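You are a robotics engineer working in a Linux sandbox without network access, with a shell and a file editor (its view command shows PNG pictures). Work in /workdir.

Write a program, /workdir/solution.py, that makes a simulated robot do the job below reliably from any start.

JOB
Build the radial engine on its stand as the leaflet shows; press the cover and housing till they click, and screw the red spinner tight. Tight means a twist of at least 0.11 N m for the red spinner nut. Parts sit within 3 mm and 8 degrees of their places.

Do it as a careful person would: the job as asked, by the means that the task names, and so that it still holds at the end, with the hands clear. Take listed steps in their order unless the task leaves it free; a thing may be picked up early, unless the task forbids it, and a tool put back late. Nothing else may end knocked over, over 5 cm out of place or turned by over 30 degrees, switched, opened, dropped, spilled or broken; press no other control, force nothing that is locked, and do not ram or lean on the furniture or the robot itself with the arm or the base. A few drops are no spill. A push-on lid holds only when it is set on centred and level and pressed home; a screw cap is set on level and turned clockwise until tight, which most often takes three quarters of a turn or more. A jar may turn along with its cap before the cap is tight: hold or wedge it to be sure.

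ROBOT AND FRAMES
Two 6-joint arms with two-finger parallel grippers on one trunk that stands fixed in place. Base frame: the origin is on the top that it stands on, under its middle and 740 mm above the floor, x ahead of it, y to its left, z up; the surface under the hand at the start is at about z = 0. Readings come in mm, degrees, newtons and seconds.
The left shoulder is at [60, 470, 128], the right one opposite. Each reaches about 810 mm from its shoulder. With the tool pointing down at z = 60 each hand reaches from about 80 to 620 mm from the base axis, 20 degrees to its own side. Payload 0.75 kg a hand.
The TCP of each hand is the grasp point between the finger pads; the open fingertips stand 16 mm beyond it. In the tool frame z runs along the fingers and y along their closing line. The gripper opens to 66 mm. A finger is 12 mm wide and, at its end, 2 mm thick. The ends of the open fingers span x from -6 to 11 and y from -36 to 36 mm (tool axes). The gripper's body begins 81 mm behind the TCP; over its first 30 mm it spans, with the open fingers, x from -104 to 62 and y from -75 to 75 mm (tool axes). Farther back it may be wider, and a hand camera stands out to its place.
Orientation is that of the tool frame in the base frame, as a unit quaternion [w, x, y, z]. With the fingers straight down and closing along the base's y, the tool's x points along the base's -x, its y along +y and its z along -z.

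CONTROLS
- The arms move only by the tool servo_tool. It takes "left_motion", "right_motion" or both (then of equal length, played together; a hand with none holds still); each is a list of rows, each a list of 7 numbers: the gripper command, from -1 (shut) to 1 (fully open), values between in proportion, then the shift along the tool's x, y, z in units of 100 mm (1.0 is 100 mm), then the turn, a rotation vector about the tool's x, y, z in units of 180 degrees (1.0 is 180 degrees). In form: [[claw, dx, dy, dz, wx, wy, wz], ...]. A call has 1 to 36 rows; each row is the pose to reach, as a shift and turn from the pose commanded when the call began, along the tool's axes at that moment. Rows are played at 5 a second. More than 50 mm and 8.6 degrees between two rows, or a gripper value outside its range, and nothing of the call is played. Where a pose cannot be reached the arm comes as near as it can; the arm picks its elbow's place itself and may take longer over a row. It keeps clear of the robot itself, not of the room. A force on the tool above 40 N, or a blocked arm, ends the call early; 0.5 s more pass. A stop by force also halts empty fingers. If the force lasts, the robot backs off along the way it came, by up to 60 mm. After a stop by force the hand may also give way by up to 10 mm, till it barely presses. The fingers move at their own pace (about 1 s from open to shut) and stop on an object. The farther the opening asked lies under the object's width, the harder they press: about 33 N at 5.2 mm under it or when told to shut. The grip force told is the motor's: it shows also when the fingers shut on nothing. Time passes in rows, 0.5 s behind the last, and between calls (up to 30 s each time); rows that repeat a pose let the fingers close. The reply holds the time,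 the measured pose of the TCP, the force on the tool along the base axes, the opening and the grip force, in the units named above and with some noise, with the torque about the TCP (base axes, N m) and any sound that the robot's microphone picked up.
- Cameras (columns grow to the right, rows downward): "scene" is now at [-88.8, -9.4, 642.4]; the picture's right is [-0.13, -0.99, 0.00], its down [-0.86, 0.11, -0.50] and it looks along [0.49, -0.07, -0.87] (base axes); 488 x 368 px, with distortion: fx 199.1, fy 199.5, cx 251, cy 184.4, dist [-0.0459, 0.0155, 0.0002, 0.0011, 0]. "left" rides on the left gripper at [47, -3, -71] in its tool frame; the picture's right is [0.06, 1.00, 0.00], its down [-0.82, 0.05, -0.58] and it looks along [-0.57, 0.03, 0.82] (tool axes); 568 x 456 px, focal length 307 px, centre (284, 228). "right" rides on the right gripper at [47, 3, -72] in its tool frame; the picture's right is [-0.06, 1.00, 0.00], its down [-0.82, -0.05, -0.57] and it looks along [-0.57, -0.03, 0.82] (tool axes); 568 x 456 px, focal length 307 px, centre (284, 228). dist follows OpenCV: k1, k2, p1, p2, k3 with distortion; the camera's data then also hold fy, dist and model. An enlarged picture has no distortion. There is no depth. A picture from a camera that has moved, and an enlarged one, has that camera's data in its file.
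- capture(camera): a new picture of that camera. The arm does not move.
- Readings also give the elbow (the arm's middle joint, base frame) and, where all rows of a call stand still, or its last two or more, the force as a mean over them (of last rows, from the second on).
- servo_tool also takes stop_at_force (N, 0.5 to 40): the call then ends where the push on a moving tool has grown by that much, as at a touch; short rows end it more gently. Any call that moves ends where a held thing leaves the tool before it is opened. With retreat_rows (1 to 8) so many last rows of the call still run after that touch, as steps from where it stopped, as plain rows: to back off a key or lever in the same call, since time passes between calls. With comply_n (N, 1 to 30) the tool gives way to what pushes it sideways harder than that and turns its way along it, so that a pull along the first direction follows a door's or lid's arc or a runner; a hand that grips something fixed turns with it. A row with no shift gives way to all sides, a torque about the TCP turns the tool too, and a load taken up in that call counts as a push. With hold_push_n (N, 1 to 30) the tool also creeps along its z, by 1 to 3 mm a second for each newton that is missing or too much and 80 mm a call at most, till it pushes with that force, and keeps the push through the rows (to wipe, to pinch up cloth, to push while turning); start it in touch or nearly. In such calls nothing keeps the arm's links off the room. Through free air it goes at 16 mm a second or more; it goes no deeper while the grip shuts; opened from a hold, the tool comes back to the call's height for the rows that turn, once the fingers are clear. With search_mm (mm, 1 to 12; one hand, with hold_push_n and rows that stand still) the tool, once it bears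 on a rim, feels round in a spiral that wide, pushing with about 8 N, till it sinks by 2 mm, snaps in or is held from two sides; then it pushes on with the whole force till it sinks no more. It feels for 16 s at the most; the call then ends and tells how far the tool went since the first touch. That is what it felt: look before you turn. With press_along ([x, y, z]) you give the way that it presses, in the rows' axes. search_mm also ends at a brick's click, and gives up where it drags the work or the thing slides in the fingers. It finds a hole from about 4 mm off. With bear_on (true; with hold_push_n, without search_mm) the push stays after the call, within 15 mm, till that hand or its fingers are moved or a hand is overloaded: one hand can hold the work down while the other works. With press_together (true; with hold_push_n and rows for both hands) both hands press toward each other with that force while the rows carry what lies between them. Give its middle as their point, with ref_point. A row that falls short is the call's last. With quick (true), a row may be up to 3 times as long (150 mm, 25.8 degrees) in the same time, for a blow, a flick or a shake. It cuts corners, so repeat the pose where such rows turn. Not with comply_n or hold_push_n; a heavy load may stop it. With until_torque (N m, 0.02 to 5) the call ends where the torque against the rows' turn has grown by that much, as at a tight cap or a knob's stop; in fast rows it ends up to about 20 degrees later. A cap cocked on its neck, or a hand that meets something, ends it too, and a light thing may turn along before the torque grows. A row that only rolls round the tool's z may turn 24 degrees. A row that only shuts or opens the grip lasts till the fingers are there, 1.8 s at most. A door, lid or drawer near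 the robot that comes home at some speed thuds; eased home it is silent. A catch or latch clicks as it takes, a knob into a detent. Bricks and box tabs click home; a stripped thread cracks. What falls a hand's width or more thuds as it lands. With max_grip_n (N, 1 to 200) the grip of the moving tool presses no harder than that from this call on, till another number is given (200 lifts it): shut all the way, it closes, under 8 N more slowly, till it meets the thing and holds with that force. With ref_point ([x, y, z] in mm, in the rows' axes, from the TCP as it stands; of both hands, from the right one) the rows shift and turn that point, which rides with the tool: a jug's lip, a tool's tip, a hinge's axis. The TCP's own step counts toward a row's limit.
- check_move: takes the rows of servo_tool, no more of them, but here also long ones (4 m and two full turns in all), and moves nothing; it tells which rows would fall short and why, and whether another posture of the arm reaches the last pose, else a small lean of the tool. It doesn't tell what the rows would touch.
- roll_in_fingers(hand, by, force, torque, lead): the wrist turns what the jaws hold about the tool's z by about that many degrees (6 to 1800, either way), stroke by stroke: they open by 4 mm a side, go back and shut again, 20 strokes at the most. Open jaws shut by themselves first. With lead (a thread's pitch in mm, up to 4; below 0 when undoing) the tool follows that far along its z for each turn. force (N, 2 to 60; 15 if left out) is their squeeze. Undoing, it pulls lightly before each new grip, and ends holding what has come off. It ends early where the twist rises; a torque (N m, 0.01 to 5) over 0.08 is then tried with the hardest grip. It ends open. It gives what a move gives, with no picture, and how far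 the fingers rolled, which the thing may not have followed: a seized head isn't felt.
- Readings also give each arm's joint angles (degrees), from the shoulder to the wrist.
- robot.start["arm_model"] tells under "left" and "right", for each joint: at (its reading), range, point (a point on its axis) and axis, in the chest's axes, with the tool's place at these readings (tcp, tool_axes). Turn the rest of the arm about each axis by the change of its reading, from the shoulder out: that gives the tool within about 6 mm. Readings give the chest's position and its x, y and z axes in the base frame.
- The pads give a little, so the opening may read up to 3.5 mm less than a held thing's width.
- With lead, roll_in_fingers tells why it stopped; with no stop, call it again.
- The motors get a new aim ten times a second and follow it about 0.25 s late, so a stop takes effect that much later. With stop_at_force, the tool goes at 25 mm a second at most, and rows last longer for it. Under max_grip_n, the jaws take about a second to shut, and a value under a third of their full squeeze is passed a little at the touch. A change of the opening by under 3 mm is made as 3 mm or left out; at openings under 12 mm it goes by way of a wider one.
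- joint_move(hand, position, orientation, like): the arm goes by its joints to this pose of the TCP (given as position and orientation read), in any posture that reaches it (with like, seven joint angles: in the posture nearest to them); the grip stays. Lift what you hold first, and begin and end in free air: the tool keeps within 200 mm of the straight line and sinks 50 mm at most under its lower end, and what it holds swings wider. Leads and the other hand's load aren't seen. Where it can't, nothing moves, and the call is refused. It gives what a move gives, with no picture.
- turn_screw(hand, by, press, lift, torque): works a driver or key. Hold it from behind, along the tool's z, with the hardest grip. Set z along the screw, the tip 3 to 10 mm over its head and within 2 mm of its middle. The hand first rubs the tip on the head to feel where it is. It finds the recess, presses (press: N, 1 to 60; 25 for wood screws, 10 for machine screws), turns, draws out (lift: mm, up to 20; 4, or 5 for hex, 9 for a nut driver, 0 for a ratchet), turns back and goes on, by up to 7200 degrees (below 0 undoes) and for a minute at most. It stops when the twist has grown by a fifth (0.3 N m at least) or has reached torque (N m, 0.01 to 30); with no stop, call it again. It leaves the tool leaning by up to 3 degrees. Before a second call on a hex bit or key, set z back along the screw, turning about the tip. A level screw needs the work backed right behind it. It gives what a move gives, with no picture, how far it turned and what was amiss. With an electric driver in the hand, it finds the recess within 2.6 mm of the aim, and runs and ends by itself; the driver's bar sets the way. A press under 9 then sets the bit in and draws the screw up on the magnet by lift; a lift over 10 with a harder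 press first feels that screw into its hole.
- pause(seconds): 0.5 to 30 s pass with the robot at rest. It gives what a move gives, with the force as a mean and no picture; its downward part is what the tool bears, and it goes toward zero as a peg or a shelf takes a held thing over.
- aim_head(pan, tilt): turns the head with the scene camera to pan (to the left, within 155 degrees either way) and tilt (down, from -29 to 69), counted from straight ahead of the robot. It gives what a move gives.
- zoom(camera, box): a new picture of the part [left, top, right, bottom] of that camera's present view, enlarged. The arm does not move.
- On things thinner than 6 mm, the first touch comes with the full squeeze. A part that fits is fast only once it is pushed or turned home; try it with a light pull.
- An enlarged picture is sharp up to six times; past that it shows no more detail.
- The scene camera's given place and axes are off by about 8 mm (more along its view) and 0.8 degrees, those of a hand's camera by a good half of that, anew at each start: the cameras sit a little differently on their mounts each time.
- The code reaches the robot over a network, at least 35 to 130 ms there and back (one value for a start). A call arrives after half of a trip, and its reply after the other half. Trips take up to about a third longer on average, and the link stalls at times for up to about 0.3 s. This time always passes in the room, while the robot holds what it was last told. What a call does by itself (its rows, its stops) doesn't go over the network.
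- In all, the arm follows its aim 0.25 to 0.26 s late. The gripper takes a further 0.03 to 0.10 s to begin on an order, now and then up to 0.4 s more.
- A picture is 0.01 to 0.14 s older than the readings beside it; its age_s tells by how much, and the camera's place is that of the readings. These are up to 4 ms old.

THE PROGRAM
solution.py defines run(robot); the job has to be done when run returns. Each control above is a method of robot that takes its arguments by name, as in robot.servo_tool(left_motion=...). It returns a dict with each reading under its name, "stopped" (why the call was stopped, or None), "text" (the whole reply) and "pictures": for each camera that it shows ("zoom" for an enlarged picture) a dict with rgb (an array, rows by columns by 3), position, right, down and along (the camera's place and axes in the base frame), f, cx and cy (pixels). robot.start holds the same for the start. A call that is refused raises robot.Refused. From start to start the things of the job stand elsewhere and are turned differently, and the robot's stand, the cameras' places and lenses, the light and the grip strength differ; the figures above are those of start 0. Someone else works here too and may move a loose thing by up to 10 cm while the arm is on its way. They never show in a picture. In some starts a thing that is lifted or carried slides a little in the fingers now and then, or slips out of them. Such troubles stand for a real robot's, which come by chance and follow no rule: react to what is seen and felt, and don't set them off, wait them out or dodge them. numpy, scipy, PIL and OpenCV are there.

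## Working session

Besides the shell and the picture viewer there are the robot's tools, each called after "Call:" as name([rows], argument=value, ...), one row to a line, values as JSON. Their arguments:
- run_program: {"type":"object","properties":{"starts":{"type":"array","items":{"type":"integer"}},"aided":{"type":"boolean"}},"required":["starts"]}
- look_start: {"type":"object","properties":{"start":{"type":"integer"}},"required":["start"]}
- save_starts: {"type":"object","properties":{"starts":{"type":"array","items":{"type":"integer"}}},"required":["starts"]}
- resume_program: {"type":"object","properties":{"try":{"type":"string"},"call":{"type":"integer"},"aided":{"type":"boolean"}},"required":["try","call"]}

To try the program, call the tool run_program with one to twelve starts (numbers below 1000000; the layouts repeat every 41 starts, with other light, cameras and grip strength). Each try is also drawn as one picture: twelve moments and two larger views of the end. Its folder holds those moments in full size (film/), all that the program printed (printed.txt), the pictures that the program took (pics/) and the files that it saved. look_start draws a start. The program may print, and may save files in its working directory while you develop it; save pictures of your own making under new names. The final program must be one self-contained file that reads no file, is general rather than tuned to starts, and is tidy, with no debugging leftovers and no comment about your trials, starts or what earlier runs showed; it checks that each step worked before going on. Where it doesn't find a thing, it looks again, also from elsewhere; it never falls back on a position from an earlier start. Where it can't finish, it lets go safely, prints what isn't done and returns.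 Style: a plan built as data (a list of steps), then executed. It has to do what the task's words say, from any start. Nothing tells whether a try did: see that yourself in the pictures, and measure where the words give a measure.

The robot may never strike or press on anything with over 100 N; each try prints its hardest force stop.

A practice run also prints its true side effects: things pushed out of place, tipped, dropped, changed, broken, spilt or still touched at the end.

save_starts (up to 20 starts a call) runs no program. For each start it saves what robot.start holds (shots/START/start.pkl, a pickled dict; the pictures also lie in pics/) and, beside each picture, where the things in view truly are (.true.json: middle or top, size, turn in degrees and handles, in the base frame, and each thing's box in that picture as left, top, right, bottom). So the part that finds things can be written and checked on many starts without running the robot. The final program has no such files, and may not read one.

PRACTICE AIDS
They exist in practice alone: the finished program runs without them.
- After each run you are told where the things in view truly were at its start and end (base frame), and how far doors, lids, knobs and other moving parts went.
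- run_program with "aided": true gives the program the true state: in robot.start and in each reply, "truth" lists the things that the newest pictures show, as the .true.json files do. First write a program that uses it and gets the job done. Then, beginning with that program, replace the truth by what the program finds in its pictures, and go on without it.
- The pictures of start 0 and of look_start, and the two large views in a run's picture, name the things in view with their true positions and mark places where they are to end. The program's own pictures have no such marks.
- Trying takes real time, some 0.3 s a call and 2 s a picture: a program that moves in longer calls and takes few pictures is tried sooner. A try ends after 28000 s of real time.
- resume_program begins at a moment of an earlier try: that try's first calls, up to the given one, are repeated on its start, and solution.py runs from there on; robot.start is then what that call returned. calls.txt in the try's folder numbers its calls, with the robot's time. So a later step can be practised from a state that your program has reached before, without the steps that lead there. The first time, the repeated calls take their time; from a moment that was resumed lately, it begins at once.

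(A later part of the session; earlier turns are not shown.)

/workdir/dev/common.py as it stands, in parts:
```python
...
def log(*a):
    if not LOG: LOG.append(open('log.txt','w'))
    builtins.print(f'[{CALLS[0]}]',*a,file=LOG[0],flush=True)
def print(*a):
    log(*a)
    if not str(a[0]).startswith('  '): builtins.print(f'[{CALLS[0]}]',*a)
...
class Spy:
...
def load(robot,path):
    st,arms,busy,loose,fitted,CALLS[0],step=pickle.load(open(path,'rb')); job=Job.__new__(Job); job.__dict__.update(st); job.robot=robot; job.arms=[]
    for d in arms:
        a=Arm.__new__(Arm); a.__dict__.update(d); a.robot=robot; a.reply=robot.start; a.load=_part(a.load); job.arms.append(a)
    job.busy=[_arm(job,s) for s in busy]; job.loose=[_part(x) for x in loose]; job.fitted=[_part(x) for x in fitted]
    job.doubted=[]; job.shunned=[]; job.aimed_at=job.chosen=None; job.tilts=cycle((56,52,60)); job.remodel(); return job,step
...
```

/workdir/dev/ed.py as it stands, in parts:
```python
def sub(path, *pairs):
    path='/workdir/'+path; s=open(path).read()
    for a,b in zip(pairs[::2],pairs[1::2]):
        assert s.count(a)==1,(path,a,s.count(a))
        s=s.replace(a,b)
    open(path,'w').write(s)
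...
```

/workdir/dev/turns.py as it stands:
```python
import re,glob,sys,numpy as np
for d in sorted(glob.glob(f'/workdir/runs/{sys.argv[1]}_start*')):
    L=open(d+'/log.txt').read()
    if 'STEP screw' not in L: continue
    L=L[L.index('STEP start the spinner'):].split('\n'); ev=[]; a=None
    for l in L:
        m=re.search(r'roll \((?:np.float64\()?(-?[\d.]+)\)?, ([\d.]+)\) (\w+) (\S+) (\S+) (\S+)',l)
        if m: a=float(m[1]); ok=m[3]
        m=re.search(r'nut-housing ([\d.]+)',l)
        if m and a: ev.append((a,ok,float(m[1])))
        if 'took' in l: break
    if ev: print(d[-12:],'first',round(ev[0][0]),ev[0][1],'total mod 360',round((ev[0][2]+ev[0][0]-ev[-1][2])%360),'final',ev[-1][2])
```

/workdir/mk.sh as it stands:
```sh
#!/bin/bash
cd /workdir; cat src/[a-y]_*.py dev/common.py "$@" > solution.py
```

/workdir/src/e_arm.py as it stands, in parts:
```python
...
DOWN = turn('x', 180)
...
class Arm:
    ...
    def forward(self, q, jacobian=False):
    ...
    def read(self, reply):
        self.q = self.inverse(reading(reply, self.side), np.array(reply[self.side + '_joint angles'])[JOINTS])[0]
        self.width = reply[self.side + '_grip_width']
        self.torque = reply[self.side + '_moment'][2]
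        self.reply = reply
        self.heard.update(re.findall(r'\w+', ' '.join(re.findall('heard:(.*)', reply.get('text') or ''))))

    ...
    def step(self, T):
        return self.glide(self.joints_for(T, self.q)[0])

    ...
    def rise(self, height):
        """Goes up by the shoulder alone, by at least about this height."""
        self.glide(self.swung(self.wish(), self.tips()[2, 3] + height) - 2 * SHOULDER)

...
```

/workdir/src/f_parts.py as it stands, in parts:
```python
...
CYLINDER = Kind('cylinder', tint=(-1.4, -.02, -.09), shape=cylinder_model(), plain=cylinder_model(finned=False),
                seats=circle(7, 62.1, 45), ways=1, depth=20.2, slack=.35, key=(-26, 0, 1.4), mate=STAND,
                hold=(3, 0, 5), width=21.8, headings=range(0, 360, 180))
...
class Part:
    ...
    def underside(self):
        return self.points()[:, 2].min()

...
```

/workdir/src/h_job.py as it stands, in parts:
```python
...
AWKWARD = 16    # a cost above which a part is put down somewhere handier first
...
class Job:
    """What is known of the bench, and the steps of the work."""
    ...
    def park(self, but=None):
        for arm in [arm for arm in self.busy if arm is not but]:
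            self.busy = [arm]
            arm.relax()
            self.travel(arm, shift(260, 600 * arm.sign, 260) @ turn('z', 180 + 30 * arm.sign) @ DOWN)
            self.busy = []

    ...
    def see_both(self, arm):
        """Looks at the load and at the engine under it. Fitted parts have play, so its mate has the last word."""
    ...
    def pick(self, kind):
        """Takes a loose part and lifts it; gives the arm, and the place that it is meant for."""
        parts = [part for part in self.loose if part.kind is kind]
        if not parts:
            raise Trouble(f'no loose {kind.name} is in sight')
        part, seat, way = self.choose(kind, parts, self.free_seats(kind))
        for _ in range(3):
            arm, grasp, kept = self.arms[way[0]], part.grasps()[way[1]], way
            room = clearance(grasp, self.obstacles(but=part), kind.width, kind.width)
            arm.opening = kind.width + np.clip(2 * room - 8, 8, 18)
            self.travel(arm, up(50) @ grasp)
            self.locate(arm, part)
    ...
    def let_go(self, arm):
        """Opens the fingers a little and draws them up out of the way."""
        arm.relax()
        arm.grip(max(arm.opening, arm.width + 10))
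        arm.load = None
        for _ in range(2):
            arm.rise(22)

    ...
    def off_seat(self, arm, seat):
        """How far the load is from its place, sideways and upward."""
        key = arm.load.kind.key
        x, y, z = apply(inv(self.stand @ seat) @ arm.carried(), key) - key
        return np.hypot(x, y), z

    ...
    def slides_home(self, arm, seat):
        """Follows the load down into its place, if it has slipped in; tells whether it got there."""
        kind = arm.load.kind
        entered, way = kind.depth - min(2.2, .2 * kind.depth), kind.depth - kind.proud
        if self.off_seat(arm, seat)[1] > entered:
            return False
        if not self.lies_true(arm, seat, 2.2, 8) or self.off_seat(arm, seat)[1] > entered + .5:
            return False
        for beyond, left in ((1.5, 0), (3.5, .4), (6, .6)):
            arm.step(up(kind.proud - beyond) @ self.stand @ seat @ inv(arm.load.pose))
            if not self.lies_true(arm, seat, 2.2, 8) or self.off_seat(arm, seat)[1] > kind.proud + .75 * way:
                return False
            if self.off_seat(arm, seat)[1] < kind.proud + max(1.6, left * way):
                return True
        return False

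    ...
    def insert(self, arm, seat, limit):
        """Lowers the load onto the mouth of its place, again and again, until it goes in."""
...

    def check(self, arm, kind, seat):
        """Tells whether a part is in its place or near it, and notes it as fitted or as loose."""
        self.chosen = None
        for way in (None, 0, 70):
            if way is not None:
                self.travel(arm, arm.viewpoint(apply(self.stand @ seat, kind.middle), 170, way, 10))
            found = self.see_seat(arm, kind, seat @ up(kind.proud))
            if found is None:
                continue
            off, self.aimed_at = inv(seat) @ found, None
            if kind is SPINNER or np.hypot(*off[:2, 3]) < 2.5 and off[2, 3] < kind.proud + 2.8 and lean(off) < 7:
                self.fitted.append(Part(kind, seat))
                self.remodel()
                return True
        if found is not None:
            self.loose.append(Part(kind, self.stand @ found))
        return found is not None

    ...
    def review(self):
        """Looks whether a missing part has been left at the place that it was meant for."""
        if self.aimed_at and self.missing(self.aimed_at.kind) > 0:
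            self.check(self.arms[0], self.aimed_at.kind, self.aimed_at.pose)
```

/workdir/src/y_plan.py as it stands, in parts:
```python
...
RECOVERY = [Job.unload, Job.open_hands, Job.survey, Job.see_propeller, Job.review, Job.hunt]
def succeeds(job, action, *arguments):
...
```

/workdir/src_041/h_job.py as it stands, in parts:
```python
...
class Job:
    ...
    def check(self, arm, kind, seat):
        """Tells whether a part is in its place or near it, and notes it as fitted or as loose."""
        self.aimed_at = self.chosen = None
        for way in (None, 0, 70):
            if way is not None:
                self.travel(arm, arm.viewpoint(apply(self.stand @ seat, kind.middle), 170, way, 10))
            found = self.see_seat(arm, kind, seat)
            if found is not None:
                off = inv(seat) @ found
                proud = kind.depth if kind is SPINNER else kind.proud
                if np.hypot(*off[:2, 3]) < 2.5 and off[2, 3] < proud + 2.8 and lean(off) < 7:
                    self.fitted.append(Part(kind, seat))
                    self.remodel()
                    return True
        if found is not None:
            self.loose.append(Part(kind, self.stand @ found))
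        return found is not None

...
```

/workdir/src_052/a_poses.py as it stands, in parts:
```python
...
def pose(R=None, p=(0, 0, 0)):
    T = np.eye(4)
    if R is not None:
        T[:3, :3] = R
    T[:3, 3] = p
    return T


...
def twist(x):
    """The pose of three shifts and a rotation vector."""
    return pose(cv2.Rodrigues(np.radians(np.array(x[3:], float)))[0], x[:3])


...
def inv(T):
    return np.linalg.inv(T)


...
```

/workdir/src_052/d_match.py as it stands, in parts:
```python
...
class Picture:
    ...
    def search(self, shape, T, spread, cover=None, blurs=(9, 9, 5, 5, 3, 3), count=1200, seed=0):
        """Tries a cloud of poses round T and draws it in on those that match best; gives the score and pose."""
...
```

```bash
cd /workdir && grep -v 'see_load\|home_in\|grip\| gear\|cover\|housing\|propeller\|spinner' runs/056_start449/log.txt | awk '/does not find its way/{c++} c>=1' | cut -c1-170 | head -90; echo; grep -c 'failed: review' runs/0[45]*/log.txt | grep -v ':0'; python3 - <<'E'
import glob,re
import numpy as np
for f in sorted(glob.glob('/workdir/runs/0[345]*/log.txt')):
    L=open(f).read().splitlines(); step=''
    for i,l in enumerate(L):
        if 'STEP' in l: step=l
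        m=re.search(r'   seat (None|\[(.*)\])',l)
        if m and 'screw' not in step:
            v=None if m[1]=='None' else np.array(m[2].split(),float)
            if v is None or v[2]>2.8 or np.hypot(*v[:2])>2.5 or 'review' in step: print(f[14:-8],step[:40],l)
E
```

```text
[478] Trouble: the cylinder does not find its way in.
[478] failed: fit cylinder 6
[478] STEP unload t 469.3 real 573
[486]    sink [9.6] [-2.5  1.6  6.9] load z 6.3
[490] put down cylinder [252.53 100.88   5.     0.     0.    58.02]
[490] STEP open_hands t 482.2 real 584
[494] STEP find the stand and the parts t 486.1 real 587
[506]    found {'cylinder': 1} stand [379.83   4.83   0.     0.     0.    -1.74]
[506]        cylinder [254.  96.   5.   0.   0.  60.]
[506]        true finned cylinder [245.0, 106.0, 18.0] [56.0, 22.0, 25.0] 60.0 tilt 0
[506] STEP review t 492.1 real 618
[508]       see_engine stand 0.00
[508]       see_engine stand 0.00
[508] Trouble: the stand cannot be made out.
[508] failed: review
[508] STEP look for hidden parts t 492.1 real 621
[510]    found {'cylinder': 1} stand [379.83   4.83   0.     0.     0.    -1.74]
[510]        cylinder [254.  96.   5.   0.   0.  60.]
[510]        true finned cylinder [245.0, 106.0, 18.0] [56.0, 22.0, 25.0] 60.0 tilt 0
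[514]    found {'cylinder': 1} stand [379.83   4.83   0.     0.     0.    -1.74]
[514]        cylinder [254.  96.   5.   0.   0.  60.]
[514]        true finned cylinder [245.0, 106.0, 18.0] [56.0, 22.0, 25.0] 60.0 tilt 0
[518]    found {'cylinder': 1} stand [379.83   4.83   0.     0.     0.    -1.74]
[518]        cylinder [254.  96.   5.   0.   0.  60.]
[518]        true finned cylinder [245.0, 106.0, 18.0] [56.0, 22.0, 25.0] 60.0 tilt 0
[522]    found {'cylinder': 1} stand [379.83   4.83   0.     0.     0.    -1.74]
[522]        cylinder [254.  96.   5.   0.   0.  60.]
[522]        true finned cylinder [245.0, 106.0, 18.0] [56.0, 22.0, 25.0] 60.0 tilt 0
[526]    found {'cylinder': 1} stand [379.83   4.83   0.     0.     0.    -1.74]
[526]        cylinder [254.  96.   5.   0.   0.  60.]
[526]        true finned cylinder [245.0, 106.0, 18.0] [56.0, 22.0, 25.0] 60.0 tilt 0
[530]    found {'cylinder': 1} stand [379.83   4.83   0.     0.     0.    -1.74]
[530]        cylinder [254.  96.   5.   0.   0.  60.]
[530]        true finned cylinder [245.0, 106.0, 18.0] [56.0, 22.0, 25.0] 60.0 tilt 0
[534]    found {'cylinder': 1} stand [379.83   4.83   0.     0.     0.    -1.74]
[534]        cylinder [254.  96.   5.   0.   0.  60.]
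[534]        true finned cylinder [245.0, 106.0, 18.0] [56.0, 22.0, 25.0] 60.0 tilt 0
[538]    found all stand [379.83   4.83   0.     0.     0.    -1.74]
[538]        cylinder [254.  96.   5.   0.   0.  60.]
[538]        cylinder [526. 106.   5.   0.   0.  60.]
[538]        true finned cylinder [245.0, 106.0, 18.0] [56.0, 22.0, 25.0] 60.0 tilt 0
[538] STEP fit cylinder 6 t 559.6 real 685
[538]   CHOOSE cylinder [253.64  95.83   5.     0.     0.    60.22] seat -51 right grasp 180 10
[541]       locate cylinder 0.72
[541]   CHOOSE cylinder [253.81  97.15   3.38   1.11  -1.84  59.81] seat -51 right grasp 180 10
[549]    held [ -2.15   0.07   2.74 -19.15   0.5  178.79] 20.5
[556]    held [ -2.11   0.07   2.71 -19.22   0.45 178.8 ] 20.5
[556]       see_engine stand 0.60
[556]       see_both stand 0.60
[556]    both: stand [379.98   5.64   0.3    0.82  -0.12  -1.65] rel [-0.18 -0.05 30.3  -0.88 -0.48 -0.13]
[564]    lined up [-0.22  0.82  3.83  0.47  0.16 -0.09]
[565]    sink [7.8] [-0.6  0.4  3.3] load z 61.5
[567]    held [ -2.06   0.08   2.7  -19.59   0.39 178.87] 20.5
[567]       see_engine stand 0.64
[567]       see_both stand 0.60
[567]    both: stand [379.73   5.36   0.73   0.22   0.16  -1.75] rel [ 0.4  -0.28 16.19  0.29  0.36  0.08]
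[570]    held [ -2.06   0.08   2.68 -19.55   0.41 178.89] 20.5
[570]       see_engine stand 0.69
[570]       see_both stand 0.63
[570]    both: stand [380.23   5.21   0.65   0.28   0.08  -1.39] rel [ 0.1   0.07  0.31 -0.25  0.14  0.06]
[576]       see_engine stand 0.61
[576]       see_seat cylinder 0.81
[576]    seat [ 0.26  0.06 -0.05 -0.13 -0.28  0.04]
[576] STEP fit cylinder 7 t 594.8 real 746
[576]   CHOOSE cylinder [526.47 105.98   5.     0.     0.    60.31] seat 0 left grasp 0 -10
[581]       locate cylinder 0.24
[584]       locate cylinder 0.22
[584] Trouble: the cylinder is not where it was.
[584] failed: fit cylinder 7
[584] STEP unload t 612.7 real 768
[584] STEP open_hands t 612.7 real 768
[588] STEP find the stand and the parts t 617.8 real 771
[600]    found {'cylinder': 1} stand [379.48   5.01   0.     0.     0.    -1.64]
[600] STEP review t 624.1 real 796
[600] STEP look for hidden parts t 624.1 real 796
[602]    found {'cylinder': 1} stand [379.48   5.01   0.     0.     0.    -1.64]
[604]    found {'cylinder': 1} stand [379.48   5.01   0.     0.     0.    -1.64]
[608]    found {'cylinder': 1} stand [379.48   5.01   0.     0.     0.    -1.64]
[612]    found {'cylinder': 1} stand [379.48   5.01   0.     0.     0.    -1.64]
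[616]    found {'cylinder': 1} stand [379.48   5.01   0.     0.     0.    -1.64]
[620]    found {'cylinder': 1} stand [379.48   5.01   0.     0.     0.    -1.64]
[624]    found {'cylinder': 1} stand [379.48   5.01   0.     0.     0.    -1.64]
[628]    found {'cylinder': 1} stand [379.48   5.01   0.     0.     0.    -1.64]
[632]    found all stand [379.48   5.01   0.     0.     0.    -1.64]
[632]        cylinder [524. 100.   5.   0.   0.  50.]
[632] STEP fit cylinder 7 t 692.1 real 863
[632]   CHOOSE cylinder [524.29  99.67   5.     0.     0.    50.31] seat 0 left grasp 0 -10
[637]       locate cylinder 0.24
[640]       locate cylinder 0.24
[640] Trouble: the cylinder is not where it was.

runs/056_start449/log.txt:1
032_start2 [634] STEP start the spinner on its thre [671]    seat [ 0.02 -0.15  6.21  0.23  0.07 -3.19]
035_start41 [577] STEP start the spinner on its thre [638]    seat [ 0.08  0.    5.61 -0.02  0.02 -1.59]
035_start44 [691] STEP start the spinner on its thre [724]    seat [ 0.05 -0.05  5.6   0.15  0.01  0.06]
035_start49 [583] STEP start the spinner on its thre [628]    seat [ 0.04 -0.04  5.65 -0.06  0.09 -2.38]
036_start18 [729] STEP start the spinner on its thre [764]    seat [-0.09  0.01  5.28 -0.17  0.14 -0.62]
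036_start83 [747] STEP start the spinner on its thre [785]    seat [-0.04 -0.02  5.46 -0.01 -0.01  3.07]
036_start86 [642] STEP start the spinner on its thre [680]    seat [-0.   -0.04  5.55 -0.08  0.06  1.91]
036_start87 [684] STEP start the spinner on its thre [720]    seat [ 0.    0.    6.17  0.1   0.09 -0.08]
036_start88 [650] STEP start the spinner on its thre [689]    seat [ 0.08 -0.43  6.03  0.75 -0.02  0.29]
036_start89 [713] STEP start the spinner on its thre [751]    seat [ 0.07  0.02  6.07 -0.13 -0.04 -2.92]
036_start91 [656] STEP start the spinner on its thre [697]    seat [ 0.02  0.    5.51 -0.16  0.13  1.19]
036_start92 [624] STEP start the spinner on its thre [663]    seat [ 0.37  0.3   5.76 -0.08  0.18  1.79]
036_start93 [623] STEP start the spinner on its thre [664]    seat [ 0.08  0.01  5.94  0.13  0.34 -1.26]
036_start94 [697] STEP start the spinner on its thre [728]    seat [ 0.18 -0.16  5.84  0.18  0.12 -3.51]
036_start95 [634] STEP start the spinner on its thre [699]    seat [ 0.15 -0.02  5.53 -0.02  0.13  1.98]
036_start96 [674] STEP start the spinner on its thre [719]    seat [ 0.09  0.08  5.7  -0.2   0.31 -2.75]
040_start123 [647] STEP start the spinner on its thre [715]    seat [1.62 1.3  5.36 0.31 0.11 3.71]
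040_start124 [745] STEP start the spinner on its thre [828]    seat [ 0.13 -0.15  5.74  0.25  0.07 -2.32]
040_start125 [750] STEP start the spinner on its thre [783]    seat [ 0.2   0.08  5.7  -0.04  0.14  0.53]
040_start126 [625] STEP start the spinner on its thre [663]    seat [ 0.06  0.05  5.54 -0.07  0.07  1.97]
040_start127 [577] STEP start the spinner on its thre [612]    seat [-0.16 -0.29  5.46  0.45 -0.32 -0.28]
040_start131 [625] STEP start the spinner on its thre [667]    seat [ 0.13  0.09  6.14 -0.33  0.15 -3.69]
040_start132 [574] STEP start the spinner on its thre [613]    seat [ 0.04 -0.03  5.45 -0.03  0.04 -2.63]
040_start137 [555] STEP start the spinner on its thre [592]    seat [-0.28  0.18  6.57 -0.15 -0.28  1.39]
040_start138 [647] STEP start the spinner on its thre [686]    seat [-0.    0.01  5.97  0.02 -0.4  -1.47]
040_start139 [964] STEP start the spinner on its thre [999]    seat [ 0.09 -0.05  5.36 -0.06 -0.04 -1.26]
040_start140 [1136] STEP start the spinner on its thr [1170]    seat [-0.01 -0.01  5.56 -0.1   0.1  -2.99]
040_start142 [541] STEP start the spinner on its thre [603]    seat [-0.07 -0.25  5.53  0.29 -0.2  -1.83]
041_start139 [624] STEP start the spinner on its thre [663]    seat [ 0.03  0.01  5.29  0.03 -0.14  1.46]
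041_start140 [623] STEP start the spinner on its thre [683]    seat [ 0.3   0.29  6.02 -0.24  0.29 -0.48]
041_start166 [591] STEP start the spinner on its thre [630]    seat [ 0.15 -0.08  5.35 -0.02  0.03 -3.22]
041_start167 [587] STEP start the spinner on its thre [629]    seat [-0.03 -0.02  5.41 -0.03  0.04  1.73]
041_start169 [685] STEP start the spinner on its thre [722]    seat [ 0.01  0.16  5.21  0.23  0.07 -0.05]
041_start170 [778] STEP start the spinner on its thre [822]    seat [ 0.04 -0.    5.81 -0.11  0.1  -4.11]
041_start171 [639] STEP start the spinner on its thre [677]    seat [-0.12 -0.28  6.1   0.11 -0.15 -1.87]
041_start174 [212] STEP fit cylinder 5 t 237.6 real 3 [270]    seat [-0.51 -0.33  7.92 -0.15  2.94 -0.16]
041_start174 [212] STEP fit cylinder 5 t 237.6 real 3 [273]    seat [-0.71  0.07  8.12  0.84  3.1  -0.03]
041_start174 [212] STEP fit cylinder 5 t 237.6 real 3 [276]    seat [-0.29 -0.29  7.69  0.13  2.72 -0.07]
041_start175 [545] STEP start the spinner on its thre [587]    seat [-0.02  0.    5.23  0.07  0.09  2.45]
041_start176 [617] STEP start the spinner on its thre [651]    seat [-0.02  0.04  5.39 -0.04  0.09 -3.33]
041_start177 [609] STEP start the spinner on its thre [677]    seat [ 0.05 -0.02  6.02 -0.29  0.1  -2.23]
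041_start182 [604] STEP start the spinner on its thre [642]    seat [-0.01  0.03  5.44 -0.15  0.14 -0.97]
042_start174 [631] STEP start the spinner on its thre [669]    seat [ 0.05 -0.01  5.65 -0.03  0.05 -0.66]
042_start205 [632] STEP start the spinner on its thre [703]    seat [ 0.16 -0.33  3.91 -0.34 -0.55 -1.94]
042_start206 [632] STEP start the spinner on its thre [667]    seat [ 0.24 -0.29  6.32  0.27  0.07 -3.25]
042_start208 [535] STEP fit gear 4 t 506.1 real 717 [587]    seat [-1.06 -0.08  3.67  0.14 -0.18  1.34]
042_start208 [674] STEP start the spinner on its thre [727]    seat [ 0.56  0.35  6.55 -0.06  0.17  2.57]
042_start211 [738] STEP start the spinner on its thre [787]    seat [ 0.75  1.34  5.63 -0.15 -0.01 -2.45]
042_start212 [664] STEP start the spinner on its thre [706]    seat [ 0.07  0.    5.85 -0.16  0.1   2.66]
042_start214 [629] STEP start the spinner on its thre [683]    seat [-0.05 -0.    5.62 -0.28  0.22 -0.35]
042_start216 [579] STEP start the spinner on its thre [628]    seat [ 0.01 -0.02  5.49  0.06  0.01  1.21]
042_start218 [383] STEP fit gear 2 t 409.9 real 549 [418]    seat [0.9  0.18 3.11 0.   0.51 2.3 ]
042_start218 [421] STEP fit gear 3 t 455.4 real 619 [459]    seat [-2.46  1.27  1.82 -0.21 -0.83  1.69]
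042_start218 [674] STEP start the spinner on its thre [726]    seat [-0.02  0.01  5.47  0.05  0.04  1.4 ]
042_start219 [638] STEP start the spinner on its thre [675]    seat [-0.01 -0.01  5.6   0.16 -0.02  2.75]
042_start221 [621] STEP start the spinner on its thre [662]    seat [-0.1  -0.01  5.9  -0.25 -0.22 -1.08]
042_start223 [713] STEP start the spinner on its thre [751]    seat [-0.01 -0.03  5.94 -0.21  0.15  1.  ]
043_start207 [380] STEP fit gear 1 t 392.9 real 590 [414]    seat [-0.41 -2.53 -1.36 -9.57  4.6   1.2 ]
043_start207 [609] STEP start the spinner on its thre [648]    seat [ 0.16 -0.29  5.74  0.44  0.15 -1.18]
043_start209 [577] STEP start the spinner on its thre [613]    seat [-0.05 -0.02  6.   -0.27  0.17 -2.81]
043_start210 [644] STEP start the spinner on its thre [683]    seat [-0.03 -0.03  5.56  0.04 -0.01 -0.75]
043_start213 [349] STEP fit gear 1 t 349.9 real 547 [383]    seat [ -0.23  -2.73  -1.52 -11.11   3.15  -0.54]
043_start213 [604] STEP start the spinner on its thre [640]    seat [-0.12 -0.06  4.99 -0.26  0.13 -0.18]
043_start215 [575] STEP start the spinner on its thre [615]    seat [-0.05 -0.13  5.33 -0.1   0.01  0.99]
043_start217 [589] STEP start the spinner on its thre [622]    seat [ 0.2  -0.06  5.06 -0.07  0.24 -3.2 ]
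043_start220 [606] STEP start the spinner on its thre [643]    seat [ 0.03 -0.04  5.31  0.02 -0.18 -0.57]
043_start222 [593] STEP start the spinner on its thre [626]    seat [ 0.06  0.    5.52 -0.15  0.08 -0.74]
043_start224 [618] STEP start the spinner on its thre [672]    seat [ 0.4   0.31  5.62  0.24 -0.16 -0.25]
043_start246 [569] STEP start the spinner on its thre [625]    seat [-0.01 -0.01  5.46 -0.09  0.07  1.03]
043_start247 [610] STEP start the spinner on its thre [653]    seat [ 0.08 -0.06  5.36 -0.12 -0.09 -0.17]
043_start253 [618] STEP start the spinner on its thre [660]    seat [ 0.08 -0.    6.02 -0.33  0.16  0.3 ]
047_start287 [581] STEP start the spinner on its thre [643]    seat [ 0.08  0.14  5.79 -0.11  0.27 -2.1 ]
047_start288 [579] STEP start the spinner on its thre [618]    seat [ 0.06  0.    6.12 -0.06  0.04  1.33]
047_start289 [632] STEP start the spinner on its thre [671]    seat [ 0.04  0.06  5.46 -0.24  0.1   0.23]
047_start290 [647] STEP start the spinner on its thre [692]    seat [ 0.03  0.01  5.78  0.01  0.04 -0.  ]
047_start293 [592] STEP start the spinner on its thre [637]    seat [ 0.05 -0.08  5.55 -0.03  0.   -1.15]
047_start294 [572] STEP start the spinner on its thre [610]    seat [ 0.04  0.05  6.06 -0.3  -0.02 -0.68]
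047_start295 [587] STEP start the spinner on its thre [628]    seat [ 0.08  0.09  5.8  -0.18  0.16 -0.88]
047_start296 [618] STEP start the spinner on its thre [662]    seat [-0.03  0.03  6.2  -0.21  0.15  1.13]
047_start298 [613] STEP start the spinner on its thre [669]    seat [-0.01 -0.02  6.08 -0.03 -0.24  0.49]
047_start299 [686] STEP start the spinner on its thre [720]    seat [ 0.21 -0.2   5.6   0.48  0.2  -0.33]
047_start301 [597] STEP start the spinner on its thre [636]    seat [-0.02  0.01  5.98 -0.13  0.13 -3.48]
047_start304 [591] STEP start the spinner on its thre [631]    seat [-0.08 -0.03  5.42 -0.22  0.17  2.03]
048_start297 [618] STEP start the spinner on its thre [656]    seat [ 1.74  6.5  -2.37  6.74  6.63  6.33]
049_start346 [225] STEP fit cylinder 6 t 241.8 real 2 [283]    seat [-1.52  2.13 -3.14  0.22  1.45  0.  ]
052_start66 [244] STEP fit cylinder 6 t 268.6 real 3 [286]    seat [-2.62  0.66 -3.24 -0.15  0.36 -0.01]
056_start449 [272] STEP fit cylinder 6 t 290.7 real 3 [312]    seat [-0.17 -0.12  7.55  0.16  2.5  -0.07]
056_start449 [272] STEP fit cylinder 6 t 290.7 real 3 [315]    seat [-0.61 -0.16  7.11  0.22  2.71 -0.21]
056_start449 [272] STEP fit cylinder 6 t 290.7 real 3 [318]    seat [-0.51 -0.29  7.01  0.23  2.66  0.02]
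```

```bash
cd /workdir && grep -v 'see_load\|see_engine\|see_both\|home_in\|   true' runs/041_start174/log.txt | awk '/^\[255\]|^\[256\]|^\[257\]|^\[258\]/{c++} c>=1' | cut -c1-170 | head -50; python3 - <<'E'
# how often is a part let go while more than 3 mm high, and does it drop home by itself?
import glob,re,collections
import numpy as np
rows=collections.defaultdict(list)
for f in sorted(glob.glob('/workdir/runs/0[45]*/log.txt')):
    L=open(f).read().splitlines(); step=''; last=None
    for i,l in enumerate(L):
        if 'STEP' in l: step=re.sub(r'\d| t .*','',l.split('STEP')[1]).strip()
        m=re.search(r'both: .* rel \[(.*)\]',l)
        if m: last=np.array(m[1].split(),float)
        m=re.search(r'   seat \[(.*)\]',l)
        if m and last is not None and 'spinner' not in step:
            v=np.array(m[1].split(),float); rows[step].append((last[2],v[2])); last=None
for k,v in rows.items():
    v=np.array(v); print(k,len(v),[ (lo,int(((v[:,0]>=lo)&(v[:,0]<hi)).sum()),int(((v[:,0]>=lo)&(v[:,0]<hi)&(v[:,1]>2.)).sum())) for lo,hi in ((-9,1.6),(1.6,3),(3,5),(5,8),(8,20))])
E
```

```text
[255]    sink [7.8] [-6.2  9.5 -0.3] load z 61.9
[258]    held [ -2.26   0.69   3.72 -35.63  -8.96 174.93] 20.2
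[258]    both: stand [370.34  21.66   0.6   -0.09   0.49   0.24] rel [-0.77 -0.44 13.13 -4.22  4.32 -0.09]
[261]    held [ -1.53   0.7    3.36 -42.08  -8.45 173.37] 20.2
[261]    both: stand [370.56  21.65   0.41  -0.08   0.41   0.28] rel [-0.75 -0.26 11.39 -0.09  3.83 -0.08]
[264]    held [ -0.85   0.82   3.38 -48.08  -9.92 171.28] 20.2
[264]    both: stand [370.59  21.72   1.08   0.05   0.54   0.18] rel [-0.77 -0.42 10.51 -0.87  3.41 -0.12]
[266]    grip (30.2,) 30.1
[270]       see_seat cylinder 0.73
[270]    seat [-0.51 -0.33  7.92 -0.15  2.94 -0.16]
[273]       see_seat cylinder 0.70
[273]    seat [-0.71  0.07  8.12  0.84  3.1  -0.03]
[276]       see_seat cylinder 0.76
[276]    seat [-0.29 -0.29  7.69  0.13  2.72 -0.07]
[276]   CHOOSE cylinder [493.3  213.09   5.     0.     0.    90.19] seat -51 left grasp 180 18
[279]       locate cylinder 0.79
[279]   CHOOSE cylinder [495.61 214.48   5.06   0.43  -0.34  93.31] seat -51 left grasp 180 18
[283]    grip (0,) 20.2
[287]    held [ -1.42  -0.09   2.65 -29.95   0.24 177.49] 20.2
[294]    held [ -3.06   0.57   4.48 -27.41  -8.86 177.1 ] 20.2
[294]    both: stand [370.75  20.79   0.31   0.22   0.23  -0.02] rel [ 1.25 -0.16 29.44 -6.31 -2.   -0.35]
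[296]    lined up [ 0.36 -0.24  3.07 -0.09 -0.15  0.29]
[297]    sink [7.1] [0.3 0.  2.7] load z 63.8
[300]    held [ -1.44   0.64   3.56 -28.87  -7.88 176.65] 20.2
[300]    both: stand [371.1   21.64   0.49   0.28   0.4    0.05] rel [-0.32 -0.04  1.01  0.7   0.96 -0.18]
[302]    grip (30.2,) 30.1
[306]       see_seat cylinder 0.75
[306]    seat [ 0.37 -0.26 -0.24 -0.41 -0.49 -0.24]
[306] STEP fit cylinder 6 t 330.7 real 478
[306]   CHOOSE cylinder [433.03  21.12  52.43  -0.11   2.99  -0.12] seat -103 left grasp 180 18
[309]       locate cylinder 0.72
[309]   CHOOSE cylinder [433.27  21.23  52.63  -0.08   3.13   0.01] seat -103 left grasp 180 18
[313]    grip (0,) 20.2
[317]    held [ -4.38   0.2    0.28 -22.45  -0.36 176.9 ] 20.2
[322]    held [ -5.75   0.25   1.07 -20.72  -1.03 177.32] 20.2
[322]    both: stand [370.88  21.49   0.63   0.43   0.02   0.01] rel [ 0.67  0.32 30.48 -0.39 -1.01 -0.04]
[328]    lined up [ 0.2   0.65  3.61 -0.1  -0.49 -0.11]
[329]    sink [7.6] [-8.5 10.8  2.1] load z 64.6
[334]    held [ -5.51   0.27   0.8  -24.15  -1.39 177.27] 19.8
[334]    both: stand [370.77  21.29   1.28   0.38   0.14   0.  ] rel [-0.59 -0.19 31.55 -0.54  2.38 -0.38]
[336]    lined up [ 0.16  0.03  4.25  0.53 -0.36  0.13]
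[337]    sink [8.2] [-4.6  5.6  3.4] load z 64.9
[340]    held [  0.65   0.48  -3.62 -57.35  -2.11 168.97] 19.5
[340]    both: stand [371.1   21.7    0.54   0.45  -0.07   0.07] rel [-1.63  0.17 21.97 -0.18 21.33  0.66]
[341] Trouble: the cylinder has turned in the fingers.
[341] failed: fit cylinder 6
[341] STEP recover t 364.2 real 533
[347]    sink [9.9] [-3.2  7.6  8.8] load z 12.1
[349]    grip (29.2,) 29.1
[351] put down cylinder [ 240.05 -118.57    5.      0.      0.    -40.25]
fit cylinder 799 [(-9, 758, 0), (1.6, 27, 0), (3, 11, 0), (5, 1, 0), (8, 2, 2)]
set the cover on 113 [(-9, 112, 0), (1.6, 1, 0), (3, 0, 0), (5, 0, 0), (8, 0, 0)]
fit gear 452 [(-9, 438, 14), (1.6, 3, 0), (3, 7, 0), (5, 4, 0), (8, 0, 0)]
set the housing on 113 [(-9, 109, 8), (1.6, 4, 1), (3, 0, 0), (5, 0, 0), (8, 0, 0)]
put the propeller on 113 [(-9, 113, 0), (1.6, 0, 0), (3, 0, 0), (5, 0, 0), (8, 0, 0)]
```

```bash
cd /workdir && export OMP_NUM_THREADS=1; python3 - <<'E'
exec(open('/workdir/dev/ed.py').read())
sub('src/h_job.py',"kind.proud + max(1.6, left * way):","kind.proud + max(1.6, left * min(way, 10)):",
'''        """Takes a loose part and lifts it; gives the arm, and the place that it is meant for."""
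        parts = [part for part in self.loose if part.kind is kind]
''','''        """Lifts a loose part, first of all one that is stuck on the engine; gives the arm, and the place for it."""
        parts = [part for part in self.loose if part.kind is kind]
        parts = [part for part in parts if part.underside() > 35] or parts
''',
"def check(self, arm, kind, seat):","def check(self, arm, kind, seat, ways=(None, 0, 70)):",
"        for way in (None, 0, 70):\n","        for way in ways:\n",
"            off, self.aimed_at = inv(seat) @ found, None\n","            off = inv(seat) @ found\n",
"""                self.fitted.append(Part(kind, seat))
""","""                self.fitted.append(Part(kind, seat))
                self.aimed_at = None
""",
"self.aimed_at.kind, self.aimed_at.pose)","self.aimed_at.kind, self.aimed_at.pose, (0, 70))")
E
cat > dev/x_r1.py <<'E'
RESUME='/workdir/runs/056_start449/s_272.pkl'; STOP='set the cover on'
E
./mk.sh dev/x_r1.py; sed -n '270,274p;304,320p' runs/056_start449/calls.txt; python3 dev/turns.py 056; for f in runs/056_*; do echo $f; awk '/STEP set the propeller straight/{c++} c>=1' $f/log.txt | grep 'see_engine\|   propeller \|SAYS\|YAWS' | sed 's/\[[0-9]*\] *//; s/see_engine stand/e/; s/YAWS.*cover.: (\([-0-9]*\).*/cover\1/; s/\(propeller -*[0-9]*\)\..*/\1/' | tr '\n' ';'; echo; done
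```

```text
270 290.7 s joint_move
271 290.7 s capture
272 290.8 s zoom
273 295.7 s servo_tool
274 295.7 s capture
304 321.5 s joint_move
305 321.6 s capture
306 321.6 s zoom
307 323.2 s joint_move
308 325.4 s servo_tool
309 326.3 s joint_move
310 327.1 s joint_move
311 327.1 s capture
312 327.2 s zoom
313 332.0 s servo_tool
314 332.1 s capture
315 332.2 s zoom
316 335.3 s servo_tool
317 335.4 s capture
318 335.5 s zoom
319 340.3 s servo_tool
320 340.4 s capture
056_start298 first 20 True total mod 360 73 final 334.0
056_start339 first 20 True total mod 360 73 final 291.0
/056_start35 first 20 True total mod 360 71 final 326.0
056_start445 first 20 True total mod 360 72 final 267.0
056_start446 first 20 True total mod 360 70 final 311.0
056_start447 first 20 True total mod 360 73 final 258.0
056_start448 first 20 True total mod 360 73 final 259.0
056_start450 first 20 True total mod 360 73 final 188.0
056_start451 first 20 True total mod 360 71 final 183.0
056_start452 first 20 True total mod 360 75 final 92.0
056_start453 first 20 True total mod 360 72 final 145.0
runs/056_start298
e 0.70;propeller -47;cover88;e 0.78;e 0.67;propeller -6;cover88;e 0.78;e 0.70;propeller -0;cover88;
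runs/056_start339
e 0.63;propeller -87;cover88;e 0.78;e 0.73;propeller -41;cover88;e 0.79;e 0.69;propeller -2;cover88;
runs/056_start35
e 0.68;propeller -64;cover-92;e 0.73;e 0.61;propeller -18;cover-92;e 0.83;e 0.63;propeller 2;cover-92;
runs/056_start445
e 0.63;propeller 71;cover-2;e 0.72;e 0.60;propeller 26;cover-2;e 0.80;e 0.66;propeller 2;cover-2;
runs/056_start446
e 0.63;propeller 48;cover-3;e 0.71;e 0.65;propeller 3;cover-3;
runs/056_start447
e 0.69;propeller 73;cover-3;e 0.77;e 0.64;propeller 27;cover-3;e 0.74;e 0.58;propeller 1;cover-3;
runs/056_start448
e 0.64;propeller 62;cover178;e 0.74;e 0.63;propeller 18;cover178;e 0.82;e 0.70;propeller 0;cover178;
runs/056_start449

runs/056_start450
e 0.60;propeller 68;cover-2;e 0.67;e 0.57;propeller 23;cover-2;e 0.78;e 0.61;propeller -2;cover-2;
runs/056_start451
e 0.65;propeller -44;cover88;e 0.82;e 0.67;propeller -2;cover88;
runs/056_start452
e 0.62;propeller -87;cover177;e 0.73;e 0.69;propeller -39;cover177;e 0.85;e 0.68;propeller -0;cover177;
runs/056_start453
e 0.71;propeller 69;cover-3;e 0.76;e 0.63;propeller 20;cover-3;e 0.82;e 0.69;propeller -1;cover-3;
```

Call:
resume_program(try="056_start449", call=272, aided=true)

```text
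start 449: the program ran to its end; ended at 354 s after 70 calls; force stops 0; side effects: none; picture: runs/057_start449/film.png
truly, at the start (base frame, mm): finned cylinder middle [411.0, 457.0, 16.0], turned -135.0 degrees; finned cylinder middle [467.0, 354.0, 18.0], turned 132.0 degrees; finned cylinder middle [345.0, 218.0, 18.0], turned 143.0 degrees; finned cylinder middle [500.0, 460.0, 16.0], turned -71.0 degrees; finned cylinder middle [489.0, 258.0, 18.0], turned -177.0 degrees; finned cylinder middle [505.0, 55.0, 18.0], turned -84.0 degrees; finned cylinder middle [136.0, 96.0, 13.0], turned 107.0 degrees; planet gear middle [362.0, -138.0, 12.0], turned 96.0 degrees; planet gear middle [482.0, -402.0, 12.0], turned 0.0 degrees; planet gear middle [340.0, -241.0, 12.0], turned -115.0 degrees; planet gear middle [430.0, -405.0, 12.0], turned 124.0 degrees; wooden propeller middle [206.0, -210.0, 12.0], turned -102.0 degrees; crankcase cover middle [445.0, -190.0, 18.0], turned -90.0 degrees; blue gear housing middle [445.0, -320.0, 37.0], turned -90.0 degrees; red spinner nut middle [278.0, 322.0, 21.0], turned 140.0 degrees; engine stand middle [372.0, 15.0, 40.0], turned -90.0 degrees
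truly, at the end (base frame, mm): finned cylinder middle [315.0, -12.0, 58.0], turned -155.0 degrees; finned cylinder middle [357.0, 76.0, 58.0], turned 103.0 degrees; finned cylinder middle [432.0, 15.0, 58.0], turned 0.0 degrees; finned cylinder middle [409.0, 64.0, 58.0], turned 51.0 degrees; finned cylinder middle [315.0, 42.0, 58.0], turned 154.0 degrees; finned cylinder middle [409.0, -34.0, 58.0], turned -51.0 degrees; finned cylinder middle [357.0, -46.0, 58.0], turned -103.0 degrees; planet gear middle [362.0, -138.0, 12.0], turned 96.0 degrees; planet gear middle [482.0, -402.0, 12.0], turned 0.0 degrees; planet gear middle [340.0, -241.0, 12.0], turned -115.0 degrees; planet gear middle [430.0, -405.0, 12.0], turned 124.0 degrees; wooden propeller middle [206.0, -210.0, 12.0], turned -102.0 degrees; crankcase cover middle [445.0, -190.0, 18.0], turned -90.0 degrees; blue gear housing middle [445.0, -320.0, 37.0], turned -90.0 degrees; red spinner nut middle [278.0, 322.0, 21.0], turned 140.0 degrees; engine stand middle [372.0, 15.0, 40.0], turned -90.0 degrees
[342] end t 353.9 real 270
```

```bash
cd /workdir && cat > dev/x_r2.py <<'E'
def run(robot):
    robot=Spy(robot); job,_=load(robot,'/workdir/runs/056_start449/s_272.pkl'); arm=job.arms[0]
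    arm.read(robot.start); arm.aim=arm.forward(arm.q+arm.trim)
    job.loose=[p for p in job.loose if np.hypot(*(p.pose[:2,3]-[354,208]))>10]
    seat=CYLINDER.seats[0]; job.aimed_at=Part(CYLINDER,seat)
    if arm.width<25:
        arm.opening=0; arm.load=Part(CYLINDER,inv(twist([6.36,-1.01,2.67,-5.91,-29.8,1.59])@inv(DOWN)))
        job.stand=twist([379.29,5.01,-0.95,-0.18,-0.11,-1.81]); job.see_both(arm)
        def rest(job):
            arm.rise(CYLINDER.depth+6-job.off_seat(arm,seat)[1])
            job.insert(arm,seat,1.6*AWKWARD); job.let_go(arm); print('check',job.check(arm,CYLINDER,seat))
        ok=succeeds(job,rest)
    else:
        arm.opening=30; ok=False
    for n in (6,7):
        for _ in range(4):
            if not ok:
                for action in RECOVERY: succeeds(job,action)
            ok=succeeds(job,Job.fit,CYLINDER,n)
            if ok: break
    job.park(); print(len(job.fitted))
E
./mk.sh dev/x_r2.py
```

```text
(no output)
```

Call:
resume_program(try="056_start449", call=304, aided=true)

```text
start 449: the program ran to its end; ended at 421 s after 107 calls; force stops 0; side effects: none; picture: runs/058_start449/film.png
truly, at the start (base frame, mm): finned cylinder middle [411.0, 457.0, 16.0], turned -135.0 degrees; finned cylinder middle [467.0, 354.0, 18.0], turned 132.0 degrees; finned cylinder middle [345.0, 218.0, 18.0], turned 143.0 degrees; finned cylinder middle [500.0, 460.0, 16.0], turned -71.0 degrees; finned cylinder middle [489.0, 258.0, 18.0], turned -177.0 degrees; finned cylinder middle [505.0, 55.0, 18.0], turned -84.0 degrees; finned cylinder middle [136.0, 96.0, 13.0], turned 107.0 degrees; planet gear middle [362.0, -138.0, 12.0], turned 96.0 degrees; planet gear middle [482.0, -402.0, 12.0], turned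 0.0 degrees; planet gear middle [340.0, -241.0, 12.0], turned -115.0 degrees; planet gear middle [430.0, -405.0, 12.0], turned 124.0 degrees; wooden propeller middle [206.0, -210.0, 12.0], turned -102.0 degrees; crankcase cover middle [445.0, -190.0, 18.0], turned -90.0 degrees; blue gear housing middle [445.0, -320.0, 37.0], turned -90.0 degrees; red spinner nut middle [278.0, 322.0, 21.0], turned 140.0 degrees; engine stand middle [372.0, 15.0, 40.0], turned -90.0 degrees
truly, at the end (base frame, mm): finned cylinder middle [316.0, -10.0, 58.0], turned -156.0 degrees; finned cylinder middle [360.0, 76.0, 58.0], turned 101.0 degrees; finned cylinder middle [410.0, -34.0, 58.0], turned -53.0 degrees; finned cylinder middle [412.0, 63.0, 58.0], turned 50.0 degrees; finned cylinder middle [317.0, 44.0, 58.0], turned 152.0 degrees; finned cylinder middle [434.0, 13.0, 58.0], turned -2.0 degrees; finned cylinder middle [357.0, -45.0, 58.0], turned -104.0 degrees; planet gear middle [362.0, -138.0, 12.0], turned 96.0 degrees; planet gear middle [482.0, -402.0, 12.0], turned 0.0 degrees; planet gear middle [340.0, -241.0, 12.0], turned -115.0 degrees; planet gear middle [430.0, -405.0, 12.0], turned 124.0 degrees; wooden propeller middle [206.0, -210.0, 12.0], turned -102.0 degrees; crankcase cover middle [445.0, -190.0, 18.0], turned -90.0 degrees; blue gear housing middle [445.0, -320.0, 37.0], turned -90.0 degrees; red spinner nut middle [278.0, 322.0, 21.0], turned 140.0 degrees; grass pack middle [241.0, -655.0, 12.0], turned -91.0 degrees
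[275] Trouble: the cylinder has turned in the fingers.
[275] failed: rest
[287] put down cylinder [252.8  100.61   5.     0.     0.    57.93]
[379] 7
```

Call:
resume_program(try="056_start449", call=310, aided=true)

```text
start 449: the program ran to its end; ended at 424 s after 105 calls; force stops 0; side effects: none; picture: runs/059_start449/film.png
truly, at the start (base frame, mm): finned cylinder middle [411.0, 457.0, 16.0], turned -135.0 degrees; finned cylinder middle [467.0, 354.0, 18.0], turned 132.0 degrees; finned cylinder middle [345.0, 218.0, 18.0], turned 143.0 degrees; finned cylinder middle [500.0, 460.0, 16.0], turned -71.0 degrees; finned cylinder middle [489.0, 258.0, 18.0], turned -177.0 degrees; finned cylinder middle [505.0, 55.0, 18.0], turned -84.0 degrees; finned cylinder middle [136.0, 96.0, 13.0], turned 107.0 degrees; planet gear middle [362.0, -138.0, 12.0], turned 96.0 degrees; planet gear middle [482.0, -402.0, 12.0], turned 0.0 degrees; planet gear middle [340.0, -241.0, 12.0], turned -115.0 degrees; planet gear middle [430.0, -405.0, 12.0], turned 124.0 degrees; wooden propeller middle [206.0, -210.0, 12.0], turned -102.0 degrees; crankcase cover middle [445.0, -190.0, 18.0], turned -90.0 degrees; blue gear housing middle [445.0, -320.0, 37.0], turned -90.0 degrees; red spinner nut middle [278.0, 322.0, 21.0], turned 140.0 degrees; engine stand middle [372.0, 15.0, 40.0], turned -90.0 degrees
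truly, at the end (base frame, mm): finned cylinder middle [316.0, -10.0, 58.0], turned -156.0 degrees; finned cylinder middle [360.0, 76.0, 58.0], turned 101.0 degrees; finned cylinder middle [434.0, 13.0, 58.0], turned -2.0 degrees; finned cylinder middle [412.0, 63.0, 58.0], turned 50.0 degrees; finned cylinder middle [317.0, 44.0, 58.0], turned 152.0 degrees; finned cylinder middle [410.0, -35.0, 58.0], turned -53.0 degrees; finned cylinder middle [357.0, -45.0, 58.0], turned -104.0 degrees; planet gear middle [362.0, -138.0, 12.0], turned 96.0 degrees; planet gear middle [482.0, -402.0, 12.0], turned 0.0 degrees; planet gear middle [340.0, -241.0, 12.0], turned -115.0 degrees; planet gear middle [430.0, -405.0, 12.0], turned 124.0 degrees; wooden propeller middle [206.0, -210.0, 12.0], turned -102.0 degrees; crankcase cover middle [445.0, -190.0, 18.0], turned -90.0 degrees; blue gear housing middle [445.0, -320.0, 37.0], turned -90.0 degrees; red spinner nut middle [278.0, 322.0, 21.0], turned 140.0 degrees; grass pack middle [241.0, -655.0, 12.0], turned -91.0 degrees
[377] 7
```

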